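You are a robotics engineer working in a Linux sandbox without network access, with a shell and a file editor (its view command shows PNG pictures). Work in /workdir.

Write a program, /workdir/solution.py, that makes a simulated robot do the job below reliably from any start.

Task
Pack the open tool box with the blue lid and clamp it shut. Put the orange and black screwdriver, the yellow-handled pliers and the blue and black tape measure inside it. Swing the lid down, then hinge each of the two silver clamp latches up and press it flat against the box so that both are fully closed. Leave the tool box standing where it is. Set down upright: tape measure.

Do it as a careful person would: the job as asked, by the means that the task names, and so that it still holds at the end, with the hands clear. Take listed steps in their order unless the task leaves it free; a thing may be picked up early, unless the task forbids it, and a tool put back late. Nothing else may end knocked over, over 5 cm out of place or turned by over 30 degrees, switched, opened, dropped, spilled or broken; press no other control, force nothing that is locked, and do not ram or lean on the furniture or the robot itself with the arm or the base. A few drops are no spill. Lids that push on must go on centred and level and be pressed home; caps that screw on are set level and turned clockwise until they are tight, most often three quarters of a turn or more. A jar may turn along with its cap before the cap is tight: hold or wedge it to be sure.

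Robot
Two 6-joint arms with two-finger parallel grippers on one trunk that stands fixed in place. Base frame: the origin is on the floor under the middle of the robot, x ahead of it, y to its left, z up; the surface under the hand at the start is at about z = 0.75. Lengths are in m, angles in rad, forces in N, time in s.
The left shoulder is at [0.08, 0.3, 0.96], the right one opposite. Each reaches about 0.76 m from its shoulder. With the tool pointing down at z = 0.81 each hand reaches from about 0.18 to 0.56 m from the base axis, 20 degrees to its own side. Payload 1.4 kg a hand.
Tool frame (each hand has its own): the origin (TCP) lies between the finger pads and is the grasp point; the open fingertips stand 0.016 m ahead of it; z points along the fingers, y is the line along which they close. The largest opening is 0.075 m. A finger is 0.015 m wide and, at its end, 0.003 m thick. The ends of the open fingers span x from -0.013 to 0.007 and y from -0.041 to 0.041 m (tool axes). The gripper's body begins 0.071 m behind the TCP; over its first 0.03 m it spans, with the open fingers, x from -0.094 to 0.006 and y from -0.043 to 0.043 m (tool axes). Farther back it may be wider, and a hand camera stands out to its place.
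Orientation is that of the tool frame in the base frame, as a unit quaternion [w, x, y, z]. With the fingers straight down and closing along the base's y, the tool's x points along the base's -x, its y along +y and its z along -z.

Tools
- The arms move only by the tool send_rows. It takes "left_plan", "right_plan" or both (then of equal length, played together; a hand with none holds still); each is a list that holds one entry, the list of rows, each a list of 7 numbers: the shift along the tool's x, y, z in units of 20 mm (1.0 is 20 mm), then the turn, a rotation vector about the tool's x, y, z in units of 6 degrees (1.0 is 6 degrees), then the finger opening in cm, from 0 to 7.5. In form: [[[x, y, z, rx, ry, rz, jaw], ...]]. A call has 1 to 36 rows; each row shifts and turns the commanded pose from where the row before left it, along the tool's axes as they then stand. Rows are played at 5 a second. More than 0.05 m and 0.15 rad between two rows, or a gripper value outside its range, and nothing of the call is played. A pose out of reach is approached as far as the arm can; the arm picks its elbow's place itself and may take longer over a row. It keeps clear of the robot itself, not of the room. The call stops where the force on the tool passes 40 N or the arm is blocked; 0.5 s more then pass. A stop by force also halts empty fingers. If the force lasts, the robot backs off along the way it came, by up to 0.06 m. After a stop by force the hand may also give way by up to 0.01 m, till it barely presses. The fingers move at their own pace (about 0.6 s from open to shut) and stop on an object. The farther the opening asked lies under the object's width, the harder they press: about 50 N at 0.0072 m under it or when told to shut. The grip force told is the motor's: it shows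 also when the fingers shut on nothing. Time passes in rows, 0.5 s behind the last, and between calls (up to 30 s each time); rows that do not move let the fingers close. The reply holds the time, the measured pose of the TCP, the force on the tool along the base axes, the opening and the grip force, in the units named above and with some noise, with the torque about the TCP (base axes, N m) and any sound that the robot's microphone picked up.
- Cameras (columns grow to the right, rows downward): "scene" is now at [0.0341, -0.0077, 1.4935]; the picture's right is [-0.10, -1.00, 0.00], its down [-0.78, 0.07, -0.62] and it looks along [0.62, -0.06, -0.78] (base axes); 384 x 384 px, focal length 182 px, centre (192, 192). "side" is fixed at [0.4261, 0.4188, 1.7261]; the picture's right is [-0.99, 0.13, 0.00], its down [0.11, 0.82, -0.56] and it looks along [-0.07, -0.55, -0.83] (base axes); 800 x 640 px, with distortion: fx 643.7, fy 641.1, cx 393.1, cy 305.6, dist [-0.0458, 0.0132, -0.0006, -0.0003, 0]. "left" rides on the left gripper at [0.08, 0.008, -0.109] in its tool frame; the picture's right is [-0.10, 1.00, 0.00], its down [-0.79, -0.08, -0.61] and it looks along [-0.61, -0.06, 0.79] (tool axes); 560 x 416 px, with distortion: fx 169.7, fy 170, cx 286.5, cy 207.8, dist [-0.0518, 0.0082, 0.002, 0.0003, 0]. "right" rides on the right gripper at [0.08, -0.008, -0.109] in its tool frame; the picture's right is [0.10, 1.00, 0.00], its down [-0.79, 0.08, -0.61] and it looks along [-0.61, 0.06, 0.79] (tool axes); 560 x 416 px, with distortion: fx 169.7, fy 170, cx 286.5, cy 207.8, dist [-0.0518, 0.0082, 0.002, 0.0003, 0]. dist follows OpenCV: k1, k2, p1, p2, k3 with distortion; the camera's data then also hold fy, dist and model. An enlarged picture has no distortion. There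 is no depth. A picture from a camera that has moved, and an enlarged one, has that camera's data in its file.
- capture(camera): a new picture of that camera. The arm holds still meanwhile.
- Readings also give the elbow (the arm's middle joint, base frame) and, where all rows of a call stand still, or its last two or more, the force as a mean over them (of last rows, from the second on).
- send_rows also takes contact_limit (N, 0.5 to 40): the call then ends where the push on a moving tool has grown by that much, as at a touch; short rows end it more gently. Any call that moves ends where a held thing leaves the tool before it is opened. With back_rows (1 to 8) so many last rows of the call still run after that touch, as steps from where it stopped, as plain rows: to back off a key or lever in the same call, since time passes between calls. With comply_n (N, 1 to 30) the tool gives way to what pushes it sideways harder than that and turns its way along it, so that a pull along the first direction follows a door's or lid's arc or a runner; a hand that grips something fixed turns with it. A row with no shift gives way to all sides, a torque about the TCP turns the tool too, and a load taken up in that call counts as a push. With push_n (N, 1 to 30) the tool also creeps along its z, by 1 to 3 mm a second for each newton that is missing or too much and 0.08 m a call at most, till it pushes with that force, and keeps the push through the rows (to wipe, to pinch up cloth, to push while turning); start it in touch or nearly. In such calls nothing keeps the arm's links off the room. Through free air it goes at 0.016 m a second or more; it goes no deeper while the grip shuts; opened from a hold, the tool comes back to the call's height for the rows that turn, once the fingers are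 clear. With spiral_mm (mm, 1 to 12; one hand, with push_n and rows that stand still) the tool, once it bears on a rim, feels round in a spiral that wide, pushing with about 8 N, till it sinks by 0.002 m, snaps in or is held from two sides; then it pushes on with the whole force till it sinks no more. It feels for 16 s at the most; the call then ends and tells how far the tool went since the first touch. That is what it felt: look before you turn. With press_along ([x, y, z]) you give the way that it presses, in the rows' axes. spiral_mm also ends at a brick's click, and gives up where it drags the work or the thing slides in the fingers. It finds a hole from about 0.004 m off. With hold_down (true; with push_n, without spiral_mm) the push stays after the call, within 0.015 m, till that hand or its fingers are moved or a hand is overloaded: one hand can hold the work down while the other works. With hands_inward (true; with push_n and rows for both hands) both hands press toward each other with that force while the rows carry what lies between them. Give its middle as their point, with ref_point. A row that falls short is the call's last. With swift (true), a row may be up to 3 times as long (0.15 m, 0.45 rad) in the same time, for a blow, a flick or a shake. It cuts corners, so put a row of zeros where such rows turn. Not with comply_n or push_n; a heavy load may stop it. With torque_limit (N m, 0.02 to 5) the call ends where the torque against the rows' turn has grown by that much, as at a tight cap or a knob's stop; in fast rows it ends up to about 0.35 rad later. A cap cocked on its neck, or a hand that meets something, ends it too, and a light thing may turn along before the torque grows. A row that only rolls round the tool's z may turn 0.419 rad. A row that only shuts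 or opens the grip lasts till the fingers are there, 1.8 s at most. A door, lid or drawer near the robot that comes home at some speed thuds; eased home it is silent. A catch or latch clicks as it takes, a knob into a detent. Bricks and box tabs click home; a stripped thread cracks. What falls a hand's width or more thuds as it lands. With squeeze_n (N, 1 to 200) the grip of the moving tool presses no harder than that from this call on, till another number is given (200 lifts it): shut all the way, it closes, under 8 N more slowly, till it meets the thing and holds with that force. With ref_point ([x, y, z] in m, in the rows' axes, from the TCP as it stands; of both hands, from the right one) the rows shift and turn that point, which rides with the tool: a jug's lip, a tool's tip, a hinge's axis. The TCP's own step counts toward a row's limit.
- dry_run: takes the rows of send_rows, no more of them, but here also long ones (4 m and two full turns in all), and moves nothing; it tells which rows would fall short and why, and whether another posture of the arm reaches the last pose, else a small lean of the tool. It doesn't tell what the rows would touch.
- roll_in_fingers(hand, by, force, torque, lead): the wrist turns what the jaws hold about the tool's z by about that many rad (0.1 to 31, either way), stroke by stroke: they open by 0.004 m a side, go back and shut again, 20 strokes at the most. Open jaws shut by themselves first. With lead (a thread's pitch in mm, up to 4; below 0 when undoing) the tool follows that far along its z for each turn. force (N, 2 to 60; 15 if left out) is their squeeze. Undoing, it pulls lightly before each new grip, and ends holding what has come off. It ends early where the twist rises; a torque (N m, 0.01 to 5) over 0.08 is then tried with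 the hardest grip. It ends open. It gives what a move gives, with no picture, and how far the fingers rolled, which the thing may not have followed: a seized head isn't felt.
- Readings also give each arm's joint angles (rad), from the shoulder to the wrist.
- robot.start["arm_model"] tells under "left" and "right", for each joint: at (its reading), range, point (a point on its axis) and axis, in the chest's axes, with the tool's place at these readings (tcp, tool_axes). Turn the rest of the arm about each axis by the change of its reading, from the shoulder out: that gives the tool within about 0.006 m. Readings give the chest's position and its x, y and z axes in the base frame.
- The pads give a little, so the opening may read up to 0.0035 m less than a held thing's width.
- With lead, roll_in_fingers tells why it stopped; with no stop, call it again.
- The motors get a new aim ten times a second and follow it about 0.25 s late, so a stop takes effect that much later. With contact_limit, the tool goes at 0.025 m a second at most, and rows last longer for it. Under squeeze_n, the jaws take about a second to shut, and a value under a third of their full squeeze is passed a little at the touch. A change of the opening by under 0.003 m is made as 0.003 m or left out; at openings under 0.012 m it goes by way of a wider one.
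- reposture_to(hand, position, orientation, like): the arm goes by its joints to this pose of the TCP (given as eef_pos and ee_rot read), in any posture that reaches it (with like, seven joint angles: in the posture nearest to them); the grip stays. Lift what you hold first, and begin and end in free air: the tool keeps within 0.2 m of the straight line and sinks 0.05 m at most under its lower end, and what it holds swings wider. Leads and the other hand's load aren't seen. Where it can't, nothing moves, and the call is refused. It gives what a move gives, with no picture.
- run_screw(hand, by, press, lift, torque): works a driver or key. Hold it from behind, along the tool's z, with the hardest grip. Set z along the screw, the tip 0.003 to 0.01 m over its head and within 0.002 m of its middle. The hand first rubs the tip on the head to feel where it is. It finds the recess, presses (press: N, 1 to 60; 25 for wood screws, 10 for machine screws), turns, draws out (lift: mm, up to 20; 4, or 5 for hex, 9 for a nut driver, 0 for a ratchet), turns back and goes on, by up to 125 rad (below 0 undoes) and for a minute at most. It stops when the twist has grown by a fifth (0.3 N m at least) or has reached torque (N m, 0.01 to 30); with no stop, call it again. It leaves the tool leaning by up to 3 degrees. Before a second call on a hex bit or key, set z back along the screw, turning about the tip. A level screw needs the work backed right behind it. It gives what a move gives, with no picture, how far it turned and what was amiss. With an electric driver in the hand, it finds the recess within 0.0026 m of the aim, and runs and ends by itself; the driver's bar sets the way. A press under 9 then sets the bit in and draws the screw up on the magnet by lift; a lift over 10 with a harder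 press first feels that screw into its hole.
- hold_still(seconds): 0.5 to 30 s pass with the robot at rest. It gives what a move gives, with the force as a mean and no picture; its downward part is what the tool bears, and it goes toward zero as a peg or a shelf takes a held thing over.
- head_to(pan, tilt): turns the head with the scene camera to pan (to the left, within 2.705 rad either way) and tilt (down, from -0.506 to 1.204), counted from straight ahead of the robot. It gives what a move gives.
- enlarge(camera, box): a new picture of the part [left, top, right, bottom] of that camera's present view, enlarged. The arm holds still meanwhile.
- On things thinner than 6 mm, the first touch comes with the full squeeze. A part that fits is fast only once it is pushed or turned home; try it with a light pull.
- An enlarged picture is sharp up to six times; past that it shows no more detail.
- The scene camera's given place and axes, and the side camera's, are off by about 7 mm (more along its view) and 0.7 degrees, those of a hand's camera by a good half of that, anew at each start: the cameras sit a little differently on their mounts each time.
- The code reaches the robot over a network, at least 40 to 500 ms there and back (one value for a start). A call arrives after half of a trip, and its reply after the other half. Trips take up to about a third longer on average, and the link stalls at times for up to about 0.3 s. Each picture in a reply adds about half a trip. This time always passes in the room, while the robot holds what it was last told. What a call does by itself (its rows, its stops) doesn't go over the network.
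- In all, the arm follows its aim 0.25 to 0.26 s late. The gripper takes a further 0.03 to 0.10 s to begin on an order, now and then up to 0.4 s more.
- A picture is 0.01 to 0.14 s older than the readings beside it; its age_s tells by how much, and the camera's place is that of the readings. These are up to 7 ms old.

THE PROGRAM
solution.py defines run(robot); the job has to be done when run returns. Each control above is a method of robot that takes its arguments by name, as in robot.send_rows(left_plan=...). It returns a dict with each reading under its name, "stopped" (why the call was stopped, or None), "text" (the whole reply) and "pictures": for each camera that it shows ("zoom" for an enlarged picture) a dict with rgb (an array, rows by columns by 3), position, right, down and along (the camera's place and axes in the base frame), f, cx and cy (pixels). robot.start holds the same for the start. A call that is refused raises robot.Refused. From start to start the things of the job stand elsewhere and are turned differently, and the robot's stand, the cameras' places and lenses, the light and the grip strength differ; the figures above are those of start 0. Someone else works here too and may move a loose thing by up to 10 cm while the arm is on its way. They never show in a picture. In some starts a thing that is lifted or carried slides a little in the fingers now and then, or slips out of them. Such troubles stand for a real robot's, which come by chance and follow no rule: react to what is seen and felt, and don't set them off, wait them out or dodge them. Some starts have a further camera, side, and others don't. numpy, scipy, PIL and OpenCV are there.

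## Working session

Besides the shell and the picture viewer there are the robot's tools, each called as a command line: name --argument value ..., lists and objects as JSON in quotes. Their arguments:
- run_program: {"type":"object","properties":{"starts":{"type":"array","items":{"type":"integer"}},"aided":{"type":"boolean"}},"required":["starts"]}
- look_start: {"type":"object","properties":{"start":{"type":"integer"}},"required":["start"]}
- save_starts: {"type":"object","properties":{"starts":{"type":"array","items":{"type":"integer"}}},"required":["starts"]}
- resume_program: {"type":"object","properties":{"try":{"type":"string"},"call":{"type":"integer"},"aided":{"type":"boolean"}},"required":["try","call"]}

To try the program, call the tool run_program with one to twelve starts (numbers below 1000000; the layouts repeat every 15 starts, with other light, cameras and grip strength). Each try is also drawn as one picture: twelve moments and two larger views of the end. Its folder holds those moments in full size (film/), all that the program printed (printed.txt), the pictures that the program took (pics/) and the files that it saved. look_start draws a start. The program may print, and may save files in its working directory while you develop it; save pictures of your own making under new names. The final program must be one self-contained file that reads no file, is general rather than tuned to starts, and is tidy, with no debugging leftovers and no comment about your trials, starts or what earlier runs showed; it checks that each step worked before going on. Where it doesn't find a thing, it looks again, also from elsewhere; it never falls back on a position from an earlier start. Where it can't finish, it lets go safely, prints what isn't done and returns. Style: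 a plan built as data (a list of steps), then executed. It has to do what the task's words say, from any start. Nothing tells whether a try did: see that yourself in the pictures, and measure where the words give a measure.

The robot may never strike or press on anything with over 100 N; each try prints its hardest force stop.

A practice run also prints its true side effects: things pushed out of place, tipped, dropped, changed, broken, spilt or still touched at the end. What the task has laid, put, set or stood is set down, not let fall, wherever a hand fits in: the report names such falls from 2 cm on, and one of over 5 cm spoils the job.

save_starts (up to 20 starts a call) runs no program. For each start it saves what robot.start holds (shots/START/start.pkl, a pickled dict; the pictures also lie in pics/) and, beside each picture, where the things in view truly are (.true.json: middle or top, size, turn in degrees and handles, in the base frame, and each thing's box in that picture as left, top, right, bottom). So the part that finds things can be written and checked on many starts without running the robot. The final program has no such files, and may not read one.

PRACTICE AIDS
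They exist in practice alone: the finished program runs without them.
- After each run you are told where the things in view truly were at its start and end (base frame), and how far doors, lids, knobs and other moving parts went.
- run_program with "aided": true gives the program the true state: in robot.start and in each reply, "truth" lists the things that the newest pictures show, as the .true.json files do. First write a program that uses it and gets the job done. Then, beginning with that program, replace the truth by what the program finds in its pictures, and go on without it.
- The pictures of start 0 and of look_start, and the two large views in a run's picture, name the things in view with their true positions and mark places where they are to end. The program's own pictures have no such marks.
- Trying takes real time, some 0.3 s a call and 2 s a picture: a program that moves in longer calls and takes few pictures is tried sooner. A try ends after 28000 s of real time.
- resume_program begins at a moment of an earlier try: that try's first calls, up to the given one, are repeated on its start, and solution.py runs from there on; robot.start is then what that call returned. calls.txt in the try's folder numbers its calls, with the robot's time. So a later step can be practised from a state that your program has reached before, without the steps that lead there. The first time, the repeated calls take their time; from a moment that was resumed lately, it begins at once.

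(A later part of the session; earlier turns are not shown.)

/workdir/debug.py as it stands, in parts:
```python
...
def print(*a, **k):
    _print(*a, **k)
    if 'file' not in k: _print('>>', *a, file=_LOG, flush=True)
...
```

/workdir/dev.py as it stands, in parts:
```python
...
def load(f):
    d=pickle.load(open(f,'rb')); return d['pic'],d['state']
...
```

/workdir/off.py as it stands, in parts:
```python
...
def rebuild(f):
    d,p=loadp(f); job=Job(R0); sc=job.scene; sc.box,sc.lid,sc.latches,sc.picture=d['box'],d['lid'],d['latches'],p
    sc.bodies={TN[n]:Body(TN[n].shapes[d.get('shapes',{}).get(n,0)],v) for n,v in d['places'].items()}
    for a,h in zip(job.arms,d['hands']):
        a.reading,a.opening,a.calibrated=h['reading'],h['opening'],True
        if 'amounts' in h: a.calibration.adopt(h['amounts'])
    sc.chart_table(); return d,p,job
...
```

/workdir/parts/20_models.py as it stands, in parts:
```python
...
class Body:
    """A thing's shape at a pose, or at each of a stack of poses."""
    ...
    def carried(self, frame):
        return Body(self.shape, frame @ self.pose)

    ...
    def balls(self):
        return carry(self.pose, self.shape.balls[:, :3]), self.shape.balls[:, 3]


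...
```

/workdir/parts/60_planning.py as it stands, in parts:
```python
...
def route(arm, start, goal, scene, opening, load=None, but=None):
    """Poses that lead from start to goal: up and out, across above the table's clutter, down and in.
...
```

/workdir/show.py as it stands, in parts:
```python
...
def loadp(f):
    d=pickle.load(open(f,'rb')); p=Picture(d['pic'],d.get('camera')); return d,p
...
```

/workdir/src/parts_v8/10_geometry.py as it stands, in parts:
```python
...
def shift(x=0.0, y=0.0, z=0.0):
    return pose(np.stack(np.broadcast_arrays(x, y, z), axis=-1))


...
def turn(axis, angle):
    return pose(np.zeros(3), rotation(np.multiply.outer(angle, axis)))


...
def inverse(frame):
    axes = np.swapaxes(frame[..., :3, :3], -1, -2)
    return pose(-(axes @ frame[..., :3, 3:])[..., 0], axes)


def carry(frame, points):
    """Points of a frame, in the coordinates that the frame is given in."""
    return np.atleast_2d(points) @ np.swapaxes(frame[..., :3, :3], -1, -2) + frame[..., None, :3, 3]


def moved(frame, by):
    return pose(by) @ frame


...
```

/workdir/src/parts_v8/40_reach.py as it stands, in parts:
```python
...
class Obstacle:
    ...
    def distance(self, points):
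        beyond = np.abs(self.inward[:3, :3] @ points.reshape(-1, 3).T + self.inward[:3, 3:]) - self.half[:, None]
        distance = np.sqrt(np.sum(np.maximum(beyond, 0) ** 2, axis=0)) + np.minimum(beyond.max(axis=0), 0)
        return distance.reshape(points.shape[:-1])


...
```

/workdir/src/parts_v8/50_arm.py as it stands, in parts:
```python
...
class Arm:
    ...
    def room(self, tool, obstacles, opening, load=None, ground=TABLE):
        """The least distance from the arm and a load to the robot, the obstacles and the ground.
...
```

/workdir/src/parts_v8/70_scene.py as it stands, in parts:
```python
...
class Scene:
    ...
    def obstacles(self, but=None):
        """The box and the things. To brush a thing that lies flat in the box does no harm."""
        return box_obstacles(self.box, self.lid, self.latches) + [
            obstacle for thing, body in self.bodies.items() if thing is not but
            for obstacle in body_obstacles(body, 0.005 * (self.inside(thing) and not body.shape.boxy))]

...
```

```bash
cd /workdir; sed -n 74,112p runs/039_start3/log.txt | cut -c1-260; cat debug.py | head -120; cat solution.py
```

```text
[85 200s] ===== put the pliers in the box
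[85 200s] PLAN pliers grip 2 left rating 0.88 z [-0.63  0.35 -0.69] y [ 0.05 -0.87 -0.49] rest [-129 -309    0] y149
[87 236s] 028_sight.pkl left sup 0.62 n 60 err [ 0.6  0.6 -0.3] [-0.1  0.  -0.2] 
[87 236s]   follow True sup 0.81 n 83 0 [-189  168    3] y-136
[90 239s] 029_sight.pkl left sup 0.43 n 49 err [0. 0. 0.] [0. 0. 0.] 
[90 239s]   follow True sup 0.81 n 80 0 [-188  167    3] y-136
[100 250s]   lowered mm [-1.1 -0.7 -0.8] deg [-0.2  0.1 -0.1] aim-read [ -0.  -0. -12.] F [-6.  -0.4  4. ] fz [-3, 3, 1, 1, 1, 3, 2, 3, 5, 4]
[101 252s]   grip 0 12 -> 0.0133
[102 254s]   grip 0 200 -> 0.0125
[105 257s] 030_sight.pkl left sup 0.45 n 47 err [0. 0. 0.] [0. 0. 0.] INHAND off [ -9.  -9. -21.] tilt 15 vs 1 yaw -172 vs 166
[106 262s] TEXT stopped in row 15 (left hand): the held thing left the tool; the commanded pose is now the measured one
>> While trying to put the pliers in the box: the left hand lost what it held.
[107 264s]   grip 0 200 -> 0.0000
[110 272s]   grip 0.075 200 -> 0.0749
[111 272s] 031_scene.pkl box [ 0.62  -0.061] -43.9 lid 105 latches 90.0 90.0 
      TRUE box [ 0.622 -0.057] -45 | 105.0 | 90.0 | 90.0 | cros [-231 -199   15] y-90 t0 | plie [-240  131    8] y-163 t1 | tape [-231    1   33] y-90 t1
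[111 272s]   find screwdriver True sup 0.89 n 82 (0, '[-231 -150    0] y-92')
[111 272s]   find pliers True sup 0.94 n 65 (0, '[-240  124    0] y-166')
[111 272s]   find tape measure True sup 0.62 n 86 (0, '[-231    0    0] y-91')
[111 272s] ===== put the pliers in the box
[111 272s] PLAN pliers grip 1 left rating 0.88 z [-0.7   0.21 -0.68] y [ 0.01 -0.95 -0.31] rest [ -46 -291    0] y142
[113 306s] 032_sight.pkl left sup 0.66 n 29 err [-0.7 -0.2  0.1] [-0.   0.1 -0. ] 
[113 306s]   follow True sup 0.84 n 61 0 [-242  120    0] y-162
[116 309s] 033_sight.pkl left sup 0.65 n 20 err [-0.6 -0.5 -0.1] [-0.1  0.1  0. ] 
[116 309s]   follow True sup 0.86 n 56 0 [-240  120    0] y-162
[126 320s]   lowered mm [0.1 0.1 0.3] deg [-0.8 -0.1 -0.3] aim-read [ -1.   2. -13.] F [-3.2 -0.3  5.5] fz [2, 1, 4, 2, 1, 2, 3, 6, 9, 6]
[127 323s]   grip 0 12 -> 0.0156
[128 324s]   grip 0 200 -> 0.0148
[131 327s] 034_sight.pkl left sup 0.64 n 14 err [ 0.3  0.9 -0.9] [ 0. -0. -0.] INHAND off [  3. -17.  -1.] tilt 3 vs 1 yaw 153 vs 141
[132 332s] TEXT stopped in row 12 (left hand): the held thing left the tool; the commanded pose is now the measured one
>> While trying to put the pliers in the box: the left hand lost what it held.
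[133 334s]   grip 0 200 -> 0.0000
[136 342s]   grip 0.075 200 -> 0.0749
[137 342s] 035_scene.pkl box [ 0.633 -0.137] -35.5 lid 105 latches 90.0 90.0 
      TRUE box [ 0.633 -0.133] -36 | 105.0 | 90.0 | 90.0 | cros [-312 -108   15] y-99 t0 | plie [-312  149    8] y-156 t179 | tape [-280   86   33] y-98 t1
[137 342s]   find screwdriver True sup 0.88 n 82 (0, '[-305  -60    0] y-100')
[137 342s]   find pliers True sup 0.93 n 92 (0, '[-319  156    0] y-156')
[137 342s]   find tape measure True sup 0.78 n 99 (0, '[-280   85    0] y-98')
[137 342s] ===== put the pliers in the box


# ======================= development only =======================
import pickle as _pk, sys as _sys, time as _time
np.set_printoptions(precision=4, suppress=True, linewidth=200)
_D = dict(n=0, truth={}, clock=0)
def _mm(a, b):
    s, r = difference(a, b); return 'mm %s deg %s' % ((s * 1e3).round(1), (r / DEG).round(1))
def _truth(name, key='centre'):
    return _D['truth'].get((name, key))
def _tbox():
    t = _truth('tool box', 'top')
    lid = _truth('tool box lid')
    if lid is None: return None
    ax = np.array(lid['axis']); yaw = np.arctan2(-ax[1], -ax[0])
    return pose([*lid['pivot'][:2], TABLE]) @ turn(Z, yaw) @ shift(y=-.102)
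def _state():
    o = []
    B = _tbox()
    if B is None: return ''
    o.append('box %s %.0f' % (B[:2, 3].round(3), heading(B) / DEG))
    for n in ('tool box lid', 'left tool box latch', 'right tool box latch'):
        if _truth(n): o.append('%.1f' % _truth(n)['now'])
    for n in ('cross screwdriver', 'pliers', 'tape measure'):
        t = _truth(n)
        if t: o.append('%s %s y%.0f t%.0f' % (n[:4], (carry(inverse(B), t['centre'])[0] * 1e3).round().astype(int), wrap(t['yaw'] * DEG - heading(B)) / DEG, t['tilt']))
    return ' | '.join(o)
class _Proxy:
    def __init__(s, r): s.r, s.start, s.Refused = r, r.start, r.Refused; s.note(r.start)
    def note(s, rep):
        _D['clock'] = rep.get('clock', _D['clock'])
        tr = rep.get('truth') or []
        for t in (tr['things'] if isinstance(tr, dict) else tr):
            _D['truth'][t['name'], 'top' if 'top' in t else 'centre'] = t
    def __getattr__(s, name):
        def call(**k):
            rep = getattr(s.r, name)(**k); s.note(rep); _D['calls'] = _D.get('calls', 0) + 1
            if name == 'capture' or name == 'enlarge' and k['box'][2] - k['box'][0] > 70: _D['pic'] = next(iter(rep['pictures'].values()))
            if name == 'capture' and k['camera'] == 'scene': _D['whole'] = Picture(_D['pic'])
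            if name == 'send_rows':
                odd = [l for l in rep['text'].splitlines() if not l.startswith(('left_', 'right_', 'clock', 'chest', 'head'))]
                odd = [l for l in odd if l.strip() and 'rows played' not in l and 'stops so far' not in l]
                if odd and any(w in ' '.join(odd) for w in ('heard', 'reach', 'stop', 'short', 'clear', 'itself')): _log('TEXT', ' / '.join(l for l in odd if 'joints allow' not in l)[:200])
            return rep
        return call
def _wrap(cls, name, after=None, before=None):
    old = getattr(cls, name) if isinstance(cls, type) else cls[name]
    def new(*a, **k):
        if before: before(*a, **k)
        r = old(*a, **k)
        if after: after(r, *a, **k)
        return r
    if isinstance(cls, type): setattr(cls, name, new)
    else: cls[name] = new
def _keep(tag, **k):
    _D['n'] += 1; name = '%03d_%s.pkl' % (_D['n'], tag)
    _pk.dump(dict(pic=_D['pic'], truth=dict(_D['truth']), **k), open(name, 'wb')); return name
_LOG = open('log.txt', 'w')
def _log(*a): print('[%d %.0fs]' % (_D.get('calls', 0), _D['clock']), *a, file=_LOG, flush=True)
_print = print
def print(*a, **k):
    _print(*a, **k)
    if 'file' not in k: _print('>>', *a, file=_LOG, flush=True)
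def _S(job): return dict(box=job.scene.box, lid=job.scene.lid, latches=dict(job.scene.latches), places={t.name: b.pose for t, b in job.scene.bodies.items()}, shapes={t.name: t.shapes.index(b.shape) for t, b in job.scene.bodies.items()})
def _A(arm): return dict(side=arm.side, tool=arm.pose, reading=arm.reading, opening=arm.opening, mount=arm.calibration.mount, amounts=arm.calibration.amounts, load=arm.load and (_D['thing'].name, _D['thing'].shapes.index(arm.load.shape), arm.load.pose))
def _fit_done(r, *a, **k): _D['fit'] = r
_wrap(globals(), 'best_fit', _fit_done)
_wrap(globals(), 'best_of', lambda r, *a, **k: _D.update(best=r))
_wrap(Fit, '__init__', lambda r, fit, *a, **k: _D.update(last=fit))
def _inhand(arm):
    if not arm.load: return ''
    th, T = _D['thing'], _D['T']; t = _truth({'screwdriver': 'cross screwdriver'}.get(th.name, th.name))
    if not t: return ''
    exp = _tbox() @ inverse(_D['job'].scene.box) @ arm.pose @ arm.load.pose; mid = {'screwdriver': (.056, 0, .0155), 'pliers': (0, 0, .008), 'tape measure': (0, 0, .033)}[th.name]
    return 'INHAND off %s tilt %.0f vs %.0f yaw %.0f vs %.0f' % (((carry(inverse(exp), t['centre'])[0] - mid) * 1e3).round(), t['tilt'], np.arccos(exp[2, 2].clip(-1, 1)) / DEG, t['yaw'], heading(exp) / DEG)
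def _sight(pic, arm, solids, frame, screens=()):
    f = _D['last']
    _log(_keep('sight', camera=pic.camera, **_A(arm), **_S(_D['job'])), arm.side, 'sup %.2f n %d' % (f.support, f.count), 'err', (arm.error[0] * 1e3).round(1), (arm.error[1] / DEG).round(1), _inhand(arm))
def _presight(arm, *a, **k): _D['was'] = arm.pose
_wrap(Arm, 'sight', _sight)
def _learnt(r, arm, *a):
    f, n, c = _D['fit'], _D['last'], arm.calibration
    _log(_keep('learn', camera=arm.pose @ c.mount, **_A(arm), **_S(_D['job'])), arm.side, r, 'sup %.2f n %d fing %.2f n %d' % (f.support, f.count, n.support, n.count), 'chg', _mm(_D['was'], arm.pose), 'base', (c.base * 1e3).round(), 'off', (c.offsets / DEG).round(1), 'mnt', ((c.mount - arm.mount)[:3, 3] * 1e3).round(1))
_wrap(Arm, 'learn', _learnt, _presight)
def _rel(p): l = inverse(_D['job'].scene.box) @ p; return '%s y%.0f' % ((l[:3, 3] * 1e3).round().astype(int), heading(l) / DEG)
def _found(r, scene, thing, picture, screens):
    f = _D['best']; _log('  find', thing.name, r, f and 'sup %.2f n %d' % (f.support, f.count), r and (thing.shapes.index(scene.bodies[thing].shape), _rel(scene.bodies[thing].pose)))
_wrap(Scene, 'find', _found)
def _followed(r, scene, thing, picture, screens):
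    f = _D['best']; _log('  follow', r, 'sup %.2f n %d' % (f.support, f.count), thing.shapes.index(scene.bodies[thing].shape), _rel(f.pose))
_wrap(Scene, 'follow', _followed)
_wrap(Scene, 'look', lambda r, scene, screens: _log(_keep('scene', camera=scene.picture.camera, hands=[_A(a) for a in _D['job'].arms], **_S(_D['job'])), 'box', scene.box[:2, 3].round(3), '%.1f lid %.0f latches %.1f %.1f' % (heading(scene.box) / DEG, scene.lid / DEG, scene.latches[-1] / DEG, scene.latches[1] / DEG), '\n      TRUE', _state()))
def _settled(r, arm, goal, *a, **k): _log('  settle', _mm(goal, arm.pose), 'lag', (arm.lag[0] * 1e3).round())
#_wrap(Arm, 'settle', _settled)
def _lowered(r, arm, goal, **k): _log('  lowered', _mm(goal, arm.pose), 'aim-read', ((arm.aim - arm.reading)[:3, 3] * 1e3).round(), 'F', arm.force, 'fz', _D['fz'][-11:])
_wrap(Arm, 'lower', _lowered, lambda *a, **k: _D.update(fz=[]))
_wrap(Arm, 'take', lambda r, arm, rep: _D.setdefault('fz', []).append(round(arm.force[2])))
_wrap(Arm, 'grip', lambda r, arm, opening, force=200, rows=3: _log('  grip', opening, force, '-> %.4f' % arm.opening))
def _planned(T, arms, thing, scene, *a): body = scene.bodies[thing]; _D.update(T=T, thing=thing); _log('PLAN', thing.name, 'grip', body.shape.grips.index(T.grip), T.arm.side, 'rating %.2f' % T.rating, 'z', T.grasp[:3, 2].round(2), 'y', T.grasp[:3, 1].round(2), 'rest', _rel(T.release @ T.load.pose))
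_wrap(globals(), 'plan_packing', _planned)
def _swept(r, arms, poses, choices, bounds, obstacles, opening):
    l = inverse(_D['job'].scene.box) @ r[1]; _log('SWEEP', r[0].side, 'rating %.2f' % r[0].rating(r[1], obstacles, opening).min(), 'z', l[0][:3, 2].round(2), l[-1][:3, 2].round(2), 'x', l[-1][:3, 0].round(2))
_wrap(globals(), 'plan_sweep', _swept)
def _plan(plan, job):
    for st in plan:
        def act(st=st, f=st.action): _log('=====', st.title); f()
        st.action = act
_wrap(globals(), 'build_plan', _plan)
def _played(r, arm, aims, **k):
    if _D.get('lid') and _tbox() is not None:
        l = inverse(_D['job'].scene.box) @ arm.pose; g = inverse(_D['job'].scene.box) @ arm.calibration.true(arm.aim)
        _log('   at', (l[:3, 3] * 1e3).round(), 'aim-read', (difference(arm.reading, arm.aim)[0] @ _tbox()[:3, :3] * 1e3).round(), (difference(arm.reading, arm.aim)[1] @ _tbox()[:3, :3] / DEG).round(), 'F', (arm.force @ _tbox()[:3, :3]).round(), _state()[:38])
_wrap(Arm, 'play', _played)
_wrap(Job, 'shut_lid', lambda *a: _D.update(lid=0), lambda *a: _D.update(lid=1))
def _init(r, job, robot): _D['job'] = job
_wrap(Job, '__init__', _init)
_run = run
def run(robot):
    _run(_Proxy(robot)); _log('END', _state())
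def run(robot):
    s = robot.start
    tr = s['truth']; tr = tr['things'] if isinstance(tr, dict) else tr
    print([(t['name'], t.get('centre', t.get('top'))) for t in tr if t['name'] in ('tool box lid', 'pliers')])
    print({k: s[k] for k in s if k.startswith('left')})
    for c in ('scene', 'left'): robot.capture(camera=c)
```

View /workdir/runs/040_start3/film.png

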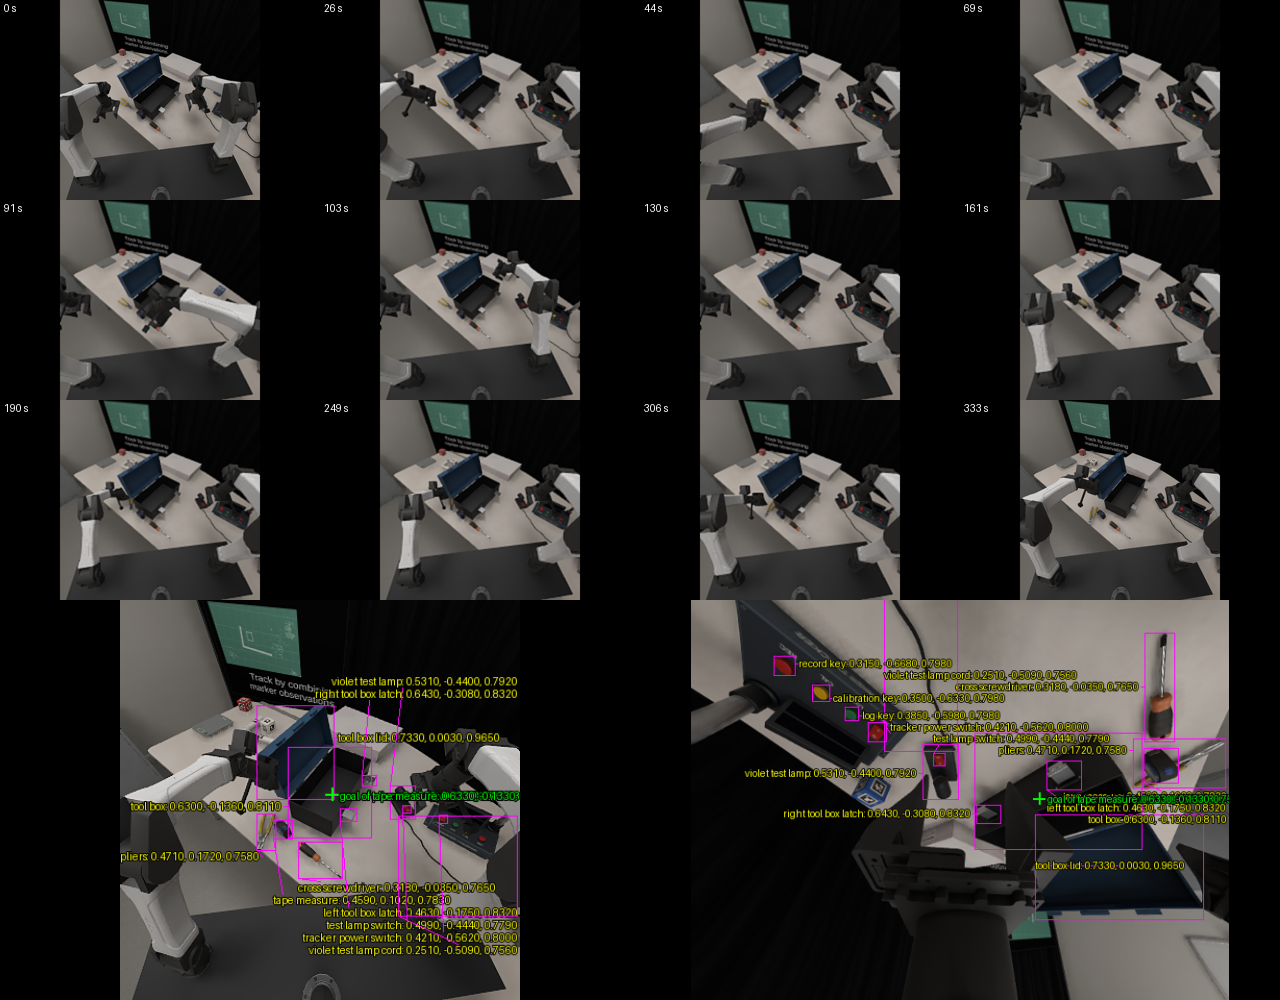

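```bash
cd /workdir; export OMP_NUM_THREADS=1 OPENBLAS_NUM_THREADS=1; cat > t54.py <<'E'
from t import *
d,p,job=rebuild('runs/039_start3/031_scene.pkl'); sc=job.scene; th=THINGS[1]
h=loadp('runs/039_start3/034_sight.pkl')[0]
a=job.arms[0]; load=Body(th.shapes[h['load'][1]],h['load'][2]); [sc.bodies.pop(k) for k in list(sc.bodies) if k.name==th.name]
B=sc.box; print(BOX_X,BOX_Y,RIM,LID_THICK,WALL,HOVER)
def show(T):
    c,r=load.carried(T).balls(); O=sc.obstacles()+a.body
    D=np.array([o.distance(c)-r for o in O]); i,j=np.unravel_index(D.argmin(),D.shape)
    c2,r2=a.kinematics.balls(T,.014); D2=np.array([o.distance(c2)-r2 for o in O]); i2,j2=np.unravel_index(D2.argmin(),D2.shape)
    print((carry(inverse(B),T[:3,3])[0]*1e3).round(),'load %.0f obst %d ball %d'%(D.min()*1e3,i,j),(carry(inverse(B),c[j])[0]*1e3).round(),'hand %.0f obst %d ball %d'%(D2.min()*1e3,i2,j2), 'room %.0f'%(1e3*a.room(T,sc.obstacles(),.014,load)))
show(h['tool']); print((carry(inverse(B),load.carried(h['tool']).balls()[0])*1e3).round().T)
for k in range(2):
    rest=B@shift(-.046,-.291)@turn(Z,142*DEG); goal=moved(rest@inverse(load.pose),HOVER*Z)
    path=route(a,h['tool'],goal,sc,.014,load); print()
    for T in path[:7]: show(T)
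E
python3 t54.py 2>&1 | cut -c1-200; cat parts/80_job.py
```

```text
0.2 0.1 0.123 0.054 0.004 0.04
[-250.  140.   54.] load -4 obst 2 ball 10 [-205.   79.   43.] hand 26 obst 4 ball 17 room -4
[[-174. -193. -212. -231. -250. -271. -293. -314. -165. -185. -205. -224. -244. -271. -294. -316.]
 [ 164.  158.  152.  146.  139.  109.  102.   95.   74.   76.   79.   81.   84.  109.  112.  115.]
 [  42.   42.   42.   43.   43.   44.   44.   44.   42.   42.   43.   43.   43.   44.   44.   44.]]

[-259.  144.   77.] load -1 obst 2 ball 9 [-188.   87.   63.] hand 32 obst 4 ball 17 room -1
[-263.  178.   81.] load 15 obst 1 ball 9 [-191.  124.   61.] hand 31 obst 4 ball 42 room 15
[-276.  195.   94.] load 30 obst 1 ball 8 [-187.  139.   66.] hand 38 obst 4 ball 42 room 30
[-292.  198.  108.] load 32 obst 2 ball 8 [-208.  140.   72.] hand 44 obst 4 ball 42 room 32
[-309.  189.  118.] load 31 obst 1 ball 8 [-231.  125.   79.] hand 55 obst 4 ball 42 room 31
[-321.  168.  130.] load 38 obst 1 ball 8 [-247.  101.   89.] hand 64 obst 4 ball 42 room 38
[-328.  139.  140.] load 37 obst 10 ball 8 [-255.   69.  100.] hand 69 obst 4 ball 42 room 37

[-252.  115.   68.] load -1 obst 2 ball 10 [-208.   54.   56.] hand 26 obst 4 ball 17 room -1
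[-250.  104.   90.] load -1 obst 2 ball 9 [-188.   37.   79.] hand 23 obst 4 ball 17 room -1
[-254.  101.  105.] load -1 obst 2 ball 9 [-188.   37.  103.] hand 32 obst 4 ball 17 room -1
[-254.   93.  126.] load -0 obst 4 ball 0 [-177.  115.  112.] hand 33 obst 4 ball 17 room -0
[-247.   66.  153.] load 13 obst 4 ball 0 [-169.   85.  144.] hand 40 obst 2 ball 19 room 13
[-240.   49.  169.] load 28 obst 2 ball 2 [-200.   58.  160.] hand 42 obst 4 ball 35 room 28
[-240.   34.  179.] load 36 obst 2 ball 2 [-201.   43.  168.] hand 46 obst 4 ball 35 room 36


# ---------------------------------------------------------------------------------------------
# The job
# ---------------------------------------------------------------------------------------------

class Job:
    """The actions that the plan is made of. Each begins with both arms at rest."""

    def __init__(self, robot):
        self.robot = robot
        self.arms = [Arm(robot, side) for side in ('left', 'right')]
        self.scene = Scene(robot)
        self.placed = set()   # things that a hand has set down where they are
        self.packed = set()   # those of them that have then been seen in the box
        self.pressed = set()  # the latches that have been pressed
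        self.setbacks = []    # the arms and grips that have been tried in vain since a thing was last set down

    def screens(self):
        return [screen for arm in self.arms for screen in arm.screens()]

    def sight(self, arm):
        held = arm.load.carried(arm.pose).solids() if arm.load else []
        return arm.sight(self.scene.solids(), self.scene.box, self.scene.thing_screens() + held)

    def travel(self, arm, goal, opening, look):
        """Takes a hand to a goal. It looks before the way gets tight, and again at the goal."""
        path = route(arm, arm.pose, goal, self.scene, opening, arm.load)
        roomy = arm.room(path, self.scene.obstacles(), opening, arm.load) > 0.03
        split = max(np.nonzero(roomy)[0], default=0) + 1
        arm.move(*path[:split])
        look()
        arm.settle(path[split - 1], tolerance=0.004, rounds=2)
        if split < len(path):
            arm.move(*path[split:], step=0.015)
        arm.settle(goal, tolerance=0.003, rounds=2)
        look()

    def retire(self, arm):
        """Brings a hand, open and empty, to rest."""
        if arm.load:
            arm.put_down()
        if np.linalg.norm(difference(arm.pose, arm.rest)[0]) > 0.05:
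            arm.lag[:] = arm.error[:] = 0
            if self.scene.box is None:
                arm.move(moved(arm.pose, 0.1 * Z), arm.rest)
            else:
                try:
                    path = route(arm, arm.pose, arm.rest, self.scene, arm.opening)
                except Trouble:
                    arm.rise()
                    raise
                arm.move(*path)
            arm.grip(WIDE)

    def stand_back(self):
        """Takes the hands out of the way, and a look at the scene."""
        for arm in self.arms:
            self.retire(arm)
        if self.scene.box is None:
            self.scene.find_box(self.screens())
        self.scene.look(self.screens())
        for thing in THINGS:
            if thing not in self.packed and self.scene.lid > 80 * DEG:
                self.find(thing, self.scene.picture)
        self.scene.chart_table()

    def find(self, thing, picture):
        if self.scene.find(thing, picture, self.screens()) and self.scene.stowed(thing) and thing in self.placed:
            self.packed.add(thing)

    def tour(self, arm, count):
        """Takes a hand to places from which its camera sees the box, and stops at each."""
        scene = self.scene
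        for view in plan_views(arm, scene.box, scene.solids(), scene.obstacles(), count):
            arm.move(*route(arm, arm.pose, view, scene, WIDE), step=0.04)
            yield

    def calibrate(self, arm):
        """Shows the box to a hand's camera from several sides. That counts only if the box stays put."""
        scene, box = self.scene, self.scene.box
        arm.calibration = Calibration(arm.kinematics, arm.mount)
        sightings = sum(arm.learn(scene.solids(), box, scene.thing_screens()) for _ in self.tour(arm, 7))
        self.stand_back()
        arm.calibrated = sightings >= 4 and np.linalg.norm(difference(box, scene.box)[0]) < 0.004

    def seek(self, thing):
        """Looks with the hands' cameras for a thing that the head's does not show."""
        for arm in self.arms:
            for _ in self.tour(arm, 5):
                self.find(thing, self.sight(arm))
                if thing in self.scene.bodies:
                    return self.retire(arm)
            self.retire(arm)
        raise Trouble(f'no camera shows the {thing.name}')

    def pack(self, thing):
        """Takes a thing into the box, or to a place on the table from where it can be taken there."""
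        scene = self.scene
        if thing not in scene.bodies:
            self.seek(thing)
        if thing in self.packed:
            return
        later = [other for other in THINGS if other is not thing and not scene.inside(other)]
        try:
            transfer = plan_packing(self.arms, thing, scene, later, self.setbacks, thing not in self.placed)
        except NoRoom:
            # The things in the box then have to be set down anew, in their berths.
            self.placed.clear()
            self.packed.clear()
            raise
        self.setbacks.append((transfer.arm, transfer.grip))
        origin = self.pick(thing, transfer)
        try:
            self.put(thing, transfer, transfer.release)
        except Trouble:
            if transfer.arm.holds(transfer.grip):
                self.put(thing, transfer, origin)
            raise
        self.setbacks.clear()

    def pick(self, thing, transfer):
        """Grips a thing and lifts it a little. Gives the pose at which the hand could set it down again."""
        grip, arm, bodies = transfer.grip, transfer.arm, self.scene.bodies
        index, planned = bodies[thing].shape.grips.index(grip), bodies[thing].pose @ grip.spot

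        def spot():
            return bodies[thing].pose @ bodies[thing].shape.grips[index].spot

        def look():
            there = self.scene.follow(thing, self.sight(arm), arm.screens())
            by, spin = np.linalg.norm(difference(planned, spot()), axis=1)
            if not there or by > 0.03 or spin > 15 * DEG:
                raise Trouble(f'the hand does not find the {thing.name} in the place expected')

        arm.jaw = grip.opening
        self.travel(arm, planned @ grip.above @ transfer.grasp, grip.opening, look)
        grasp = spot() @ transfer.grasp
        if arm.room(grasp, self.scene.obstacles(thing), grip.opening) < -0.003 - grip.crowding:
            raise Trouble(f'there is no room for the hand beside the {thing.name}')
        origin = grasp
        if bodies[thing].shape.boxy:
            # To set it down again the hand has to be level, and the hand's body has to stay where it has room.
            level, back = spot() @ inverse(transfer.load.pose @ grip.seat), shift(z=-0.09)
            origin = moved(level, difference(level @ back, grasp @ back)[0] * [1, 1, 0])
            arm.settle(spot() @ grip.above @ transfer.grasp)
            arm.move(grasp, step=0.008)
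            arm.settle(grasp)
        else:
            arm.lower(grasp)
        if arm.pose[2, 3] > grasp[2, 3] + 0.008:
            arm.rise()
            raise Trouble(f'the fingers do not get down beside the {thing.name}')
        del bodies[thing]
        self.placed.discard(thing)
        arm.load = transfer.load
        arm.grip(0, force=12, rows=6)
        arm.grip(0)
        if not arm.holds(grip):
            arm.let_go(grip.opening)
            raise Trouble(f'the fingers missed the {thing.name}')
        arm.move(moved(grasp, HOVER * Z), step=0.008)
        arm.settle(moved(grasp, HOVER * Z), tolerance=0.006, rounds=2)
        return origin

    def put(self, thing, transfer, release):
        grip, arm = transfer.grip, transfer.arm

        def look():
            self.sight(arm)
            if not arm.holds(grip):
                raise Trouble(f'the fingers have lost the {thing.name}')

        look()
        self.travel(arm, moved(release, HOVER * Z), grip.width, look)
        arm.lower(release)
        if arm.pose[2, 3] > release[2, 3] + 0.028:
            raise Trouble(f'something is in the way of the {thing.name}')
        self.scene.bodies[thing] = Body(arm.load.shape, self.scene.resting(arm.pose @ arm.load.pose))
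        self.placed.add(thing)
        arm.let_go(grip.loose)

    @contextmanager
    def at_work(self, arm, entry, opening):
        """Brings an open hand up to the lid or a latch. If the work there goes wrong, it lets go and backs off."""
        arm.jaw = opening
        self.travel(arm, entry, opening, partial(self.sight, arm))
        arm.settle(entry)
        try:
            yield
        except Trouble:
            arm.grip(opening, rows=4)
            arm.move(arm.pose @ shift(z=-0.05), step=0.008)
            raise

    def shut_lid(self):
        scene = self.scene
        obstacles = [Obstacle(scene.box, (-BOX_X, BOX_X), (-BOX_Y, BOX_Y), (0, RIM - 0.02))]
        arm, sweep = plan_sweep(self.arms, partial(lid_sweep, scene.box, scene.lid),
                                [(end, flip) for end in (-1, 1) for flip in (0, np.pi)],
                                [(0, 45 * DEG), (15 * DEG, 33 * DEG), (0.155, 0.185)], obstacles, WIDE)
        with self.at_work(arm, sweep[0] @ shift(z=-0.05), WIDE):
            arm.move(sweep[0], step=0.01)
            arm.settle(sweep[0], tolerance=0.003, rounds=2)
            arm.move(*sweep[1:-1], step=0.008)
            # Under the lid's weight the hand hangs below its aim, so the last stretch goes by its height.
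            for goal in between(sweep[-2], moved(sweep[-1], -0.012 * Z), 0.004, 1):
                arm.move(goal)
                if arm.pose[2, 3] < sweep[-1][2, 3] + 0.002:
                    break
            scene.lid = 0
            away = -unit(goal[:3, 2] * [1, 1, 0])
            arm.move(moved(goal, 0.04 * away), step=0.003)
            arm.move(moved(goal, 0.08 * away + 0.02 * Z), step=0.01)

    def raise_latch(self, side):
        scene, opening = self.scene, 0.064
        obstacles = [Obstacle(scene.box, (-BOX_X, BOX_X), (0.01 - BOX_Y, BOX_Y), (0, RIM + LID_THICK))]
        arm, sweep = plan_sweep(self.arms, partial(lifting_sweep, scene.box, side, scene.latches[side]),
                                [(0,), (np.pi,)], DEG * np.array([(20, 80), (20, 70), (-10, 10)]), obstacles, opening)
        with self.at_work(arm, sweep[0] @ shift(z=-0.035), opening):
            arm.move(sweep[0], step=0.008)
            arm.settle(sweep[0])
            arm.grip(0, force=6, rows=8)
            if abs(arm.opening - LATCH_WIDTH) > 0.006:
                raise Trouble('the fingers missed the latch')
            for stretch in np.split(sweep[1:], 3):
                arm.move(*stretch, step=0.005)
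                arm.settle(stretch[-1], tolerance=0.003, rounds=2)
            scene.latches[side] = LATCH_RAISED
            arm.grip(opening, rows=4)
            arm.move(arm.pose @ shift(z=-0.04), step=0.01)

    def clamp_latch(self, side):
        arm, sweep = plan_sweep(self.arms, partial(clamping_sweep, self.scene.box, side), [(0,), (np.pi,)],
                                [(31 * DEG, 39 * DEG)], [], WIDE)
        with self.at_work(arm, sweep[0], WIDE):
            for goal in sweep[1:]:
                arm.move(goal, step=0.005)
                arm.settle(goal, tolerance=0.002, rounds=2)
            for force in (8, 14, 20, 26, 33, 40, 50):
                arm.grip(0, force=force, rows=5)
                if arm.opening < 0.05:
                    raise Trouble('the fingers slipped off the latch')
                if 'click' in arm.text:
                    break
            self.pressed.add(side)
            arm.grip(WIDE, rows=4)
            arm.move(*sweep[-2::-1], step=0.008)


@dataclass
class Step:
    title: str
    action: Callable[[], None]
    done: Callable[[], bool]
    attempts: int = 4
    vital: bool = True  # whether the later steps have to wait for it


def build_plan(job):
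    scene = job.scene
    plan = [Step('find the tool box', job.stand_back, lambda: scene.box is not None)]
    plan += [Step(f'calibrate the {arm.side} arm', partial(job.calibrate, arm), lambda arm=arm: arm.calibrated, 2)
             for arm in job.arms]
    for thing in THINGS:
        plan += [Step(f'put the {thing.name} in the box', partial(job.pack, thing), partial(scene.stowed, thing), 8),
                 Step(f'set the {thing.name} down there by hand', partial(job.pack, thing),
                      lambda thing=thing: thing in job.packed, vital=False)]
    plan += [Step('swing the lid down', job.shut_lid, lambda: scene.lid == 0)]
    for side, name in ((-1, 'left'), (1, 'right')):
        plan += [Step(f'hinge the {name} latch up', partial(job.raise_latch, side),
                      lambda side=side: scene.latches[side] < 26 * DEG),
                 Step(f'press the {name} latch flat', partial(job.clamp_latch, side),
                      lambda side=side: side in job.pressed and scene.latches[side] < 6 * DEG)]
    return plan


def carry_out(plan, job):
    """Works at the first step whose check fails, until there is none or a vital one has had its attempts."""
    def attempt(action, title):
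        try:
            action()
        except (Trouble, job.robot.Refused) as trouble:
            print(f'While trying to {title}: {trouble}.')
            return False
        return True

    while (due := [step for step in plan if not step.done() and (step.attempts or step.vital)]) and due[0].attempts:
        due[0].attempts -= 1
        attempt(due[0].action, due[0].title)
        if not any(attempt(job.stand_back, 'stand back') for _ in range(3)):
            break


def run(robot):
    job = Job(robot)
    plan = build_plan(job)
    carry_out(plan, job)
    left = [step.title for step in plan if not step.done()]
    print(f'Not done: {"; ".join(left)}.' if left else 'The tool box is packed and clamped shut.')
```

```bash
cd /workdir; export OMP_NUM_THREADS=1 OPENBLAS_NUM_THREADS=1; sed -n 95,198p parts/20_models.py; cat t50.py; cat sub.py
```

```text
        return [solid.placed(self.pose) for solid in self.shape.solids]

    def balls(self):
        return carry(self.pose, self.shape.balls[:, :3]), self.shape.balls[:, 3]


def screwdriver():
    solids = [rod([(x, 0, 0.0155, radius) for x, radius in sections], colour) for colour, sections in (
        ('orange', [(-0.055, 0.007), (-0.051, 0.013), (-0.045, 0.016), (-0.038, 0.0163)]),
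        ('dark', [(-0.038, 0.0163), (0.002, 0.0163), (0.027, 0.0128)]),
        ('orange', [(0.027, 0.0125), (0.045, 0.013), (0.051, 0.009)]),
        (None, [(0.051, 0.003), (0.152, 0.003)]))]
    balls = np.array([(x, 0, 0.0155, 0.017) for x in (-0.038, -0.012, 0.014, 0.038)]
                     + [(x, 0, 0.0155, 0.007) for x in (0.065, 0.085, 0.105, 0.125, 0.146)])
    handle = shift(z=0.0155)
    grip = Grip(handle, handle, 0, 0.032, 0.06, (16 * DEG, 30 * DEG, 0.02), 25 * DEG)
    return Shape(solids, ('orange', (0, 0, 0.016)), balls, [grip])


def pliers(gape):
    """Pliers that stand open by an angle. Held by both handles they shut; held by one they may fall open."""
    def half(side, angle):
        return shift(0.044) @ turn(Z, -side * angle / 2) @ shift(-0.044)

    solids, balls, grips = [], [], []
    for side in (-1, 1):
        frame = half(side, gape)
        parts = [rod([(x, side * y, 0.008, radius) for x, y, radius in sections], 'yellow') for sections in (
            [(-0.088, 0.0215, 0.0045), (-0.084, 0.0217, 0.006), (-0.04, 0.021, 0.0063)],
            [(-0.04, 0.021, 0.0063), (-0.01, 0.0175, 0.0065), (0.013, 0.0135, 0.007)])]
        solids += [part.placed(frame) for part in parts + [block((0.016, 0.085), (-0.011, 0.011), (0.002, 0.013))]]
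        cover = np.array([(x, side * 0.019, 0.008, 0.009) for x in (-0.08, -0.06, -0.04, -0.02, 0)]
                         + [(x, -side * 0.003, 0.008, 0.011) for x in (0.03, 0.053, 0.075)])
        balls.append(np.column_stack([carry(frame, cover[:, :3]), cover[:, 3]]))
        # One handle alone is best taken near the joint; its far end serves where the hand cannot get there.
        for x, y, splay, lean, along, drawback in ((-0.015, 0.018, 6.5, 20, 0.006, 0.4),
                                                   (-0.055, 0.0213, 1, 30, 0.018, 1.6)):
            handle = shift(x, side * y, 0.008) @ turn(Z, -side * splay * DEG)
            grips.append(Grip(frame @ handle, half(side, FULL_GAPE) @ handle, -1, 0.014, 0.028,
                              (lean * DEG, 10 * DEG, along), 14 * DEG, drawback))
    # The wider they gape, the nearer to the joint the fingers have to go to get round both handles.
    along, width = (np.interp(gape, [0, FULL_GAPE], ends) for ends in ([-0.015, 0.003], [0.052, 0.047]))
    x, _, z = carry(half(1, gape), [along, width / 2, 0.008])[0]
    both = Grip(shift(x, 0, z), shift(along, 0, z), 0, width, WIDE, (4 * DEG, 8 * DEG, 0.002), 20 * DEG)
    return Shape(solids, ('yellow', (-0.038, 0, 0.008)), np.vstack(balls), [both] + grips)


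def tape_measure():
    """Its shapes: upright, and lying on either side. One side's blue disc bears a label, the other's a clip."""
    def profile(inset):
        return [(inset - 0.035, inset), (0.0365 - inset, inset), (0.0365 - inset, 0.02),
                *arc(0.0005, 0.0315, 0.037 - inset, 0, 180)]

    def face(side):
        """The parts of a disc that lie beside, above and below what covers its middle."""
        x, z = np.array(arc(0, 0, 0.0275, step=3)).T
        parts = (x < -0.019, x > 0.019, z < -0.011, z > 0.011) if side < 0 else (x < -0.01, x > 0.0125, z < -0.021)
        return [slab(list(zip(x[part] - 0.0015, z[part] + 0.034)), (side * 0.0165, side * 0.0175), 'azure')
                for part in parts]

    case = [Solid([(x, side * y, z) for side in (-1, 1) for y, inset in ((0.012, 0), (0.0165, 0.0045))
                   for x, z in profile(inset)], 'dark'),
            rod([(0.037, 0, 0, 0.009), (0.039, 0, 0, 0.007)], 'azure').placed(shift(z=0.0315) @ turn(Y, -54 * DEG))]
    balls = np.array([(x, 0, z, 0.022) for x in (-0.018, 0.018) for z in (0.016, 0.044)])
    # The second grip wedges a fingertip in behind it, where it stands hard by a wall.
    grips = [Grip(shift(z=0.04), shift(z=0.04), 0, 0.033, WIDE, (lean * DEG, 0, 0.006), 4 * DEG, drawback, crowding)
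             for lean, drawback, crowding in ((20, 0, 0), (23, 0.9, 0.006))]
    # While it stands, the lower halves of the discs are in the shade.
    discs = [slab(arc(-0.001, 0.0335, 0.0285, first, first + 180), (side * 0.0165, side * 0.019), colour)
             for side in (-1, 1) for first, colour in ((0, 'azure'), (180, None))]
    shapes = [Shape(case + discs, ('azure', (0, 0, 0.04)), balls, grips, boxy=True)]
    for side in (-1, 1):
        laid = shift(0, side * 0.0335, 0.016) @ turn(X, side * 90 * DEG)
        ends, flat = facing([0, -side * 0.008, 0.023], side * Y, Z), shift(z=0.006)
        grips = [Grip(laid @ ends, ends, 0, 0.0715, WIDE, (3 * DEG, 0, 0.002), DEG,
                      crowding=0.007, slant=45 * DEG, tilt=12 * DEG),
                 Grip(flat, flat, len(shapes), 0.066, WIDE, (10 * DEG, 0, 0.002), 4 * DEG, drawback=1, crowding=0.007)]
        shapes.append(Shape([solid.placed(laid) for solid in case + face(side)], ('azure', (0, 0, 0.033)),
                            np.column_stack([carry(laid, balls[:, :3]), balls[:, 3]]), grips, boxy=True, fallen=True))
    return shapes


THINGS = (Thing('screwdriver', [screwdriver()], ((-0.06, 0.16), (0.03, 0.08))),
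          Thing('pliers', [pliers(gape) for gape in np.linspace(0, FULL_GAPE, 7)], ((-0.06, 0.14), (-0.07, 0.015))),
          Thing('tape measure', tape_measure(), ((-0.19, -0.085), (-0.055, 0.035))))


def fingers(opening):
    """The two fingers in the tool frame: wedges, straight on the camera's side and slanted on the other."""
    sections = [[(x, opening / 2 + y, z) for x in xs for y in (0.0004, thickness)] for z, xs, thickness in (
        (0.016, (0.0048, -0.0053), 0.0032), (0.0046, (0.0033, -0.0169), 0.0056),
        (-0.03, (0.0067, -0.038), 0.0129), (-0.05, (0.008, -0.08), 0.024))]
    return [Solid(np.vstack(sections[k:k + 2]) * [1, side, 1], colour)
            for side in (-1, 1) for k, colour in enumerate(('dark', 'dark', None))]


def hand_screens(tool, opening):
    """What a hand hides from its own camera, with a little to spare."""
    parts = [Solid([(x, side * (opening / 2 + y), z) for y, z, xs in (
        (-0.003, 0.02, (0.009, -0.008)), (0.006, 0.02, (0.009, -0.008)),
        (-0.003, -0.066, (0.009, -0.09)), (0.034, -0.06, (0.009, -0.09))) for x in xs]) for side in (-1, 1)]
    parts += [block((-0.095, 0.004), (-0.048, 0.048), (-0.105, -0.052)),
              block((-0.076, -0.012), (-0.032, 0.032), (-0.22, -0.1))]
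    return [part.placed(tool) for part in parts]
from t import *
rs=np.random.default_rng(int(sys.argv[1]))
for k in range(int(sys.argv[2])):
    r=rs.choice(['038_start213','038_start222','038_start224','038_start215','038_start210','038_start216','038_start211'])
    w=['pliers','pliers','screw'][k%3]; th=[t for t in THINGS if t.name.startswith(w)][0]
    job=rebuild(before(r,w))[2]; sc=job.scene; b0=sc.bodies[th]
    while True:
        a=rs.uniform(0,6.28); d=rs.uniform(.05,.1)
        b=Body(b0.shape,shift(d*np.cos(a),d*np.sin(a))@b0.pose@turn(Z,rs.uniform(-1.3,1.3)*(1 if w=='pliers' else .3)))
        c,rad=b.balls()
        if clearance(c,rad,sc.obstacles(th))>.005 and carry(inverse(sc.box),c)[:,0].min()>-.335: break
    sc.bodies[th]=b; o='%s %s %s:'%(r[9:],w,rel(sc.box,b.pose))
    for n in range(4):
        b=sc.bodies[th]
        try: T=plan_packing(job.arms,th,sc,[t for t in THINGS if t is not th and not sc.inside(t)],[],n==0)
        except Trouble as e: o+=' FAIL '+str(e); break
        o+=' | g%d %s r%.2f'%(b.shape.grips.index(T.grip),T.arm.side[0],T.rating)
        sc.bodies[th]=Body(T.load.shape,sc.resting(T.release@T.load.pose))
        if sc.stowed(th): break
    else: o+=' LOOP'
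    print(o,flush=True)
def sub(f,a,b):
    f=f if '.' in f else __import__('glob').glob('/workdir/parts/%s_*.py'%f)[0]
    s=open(f).read(); assert s.count(a)==1,(f,a,s.count(a)); open(f,'w').write(s.replace(a,b))
```

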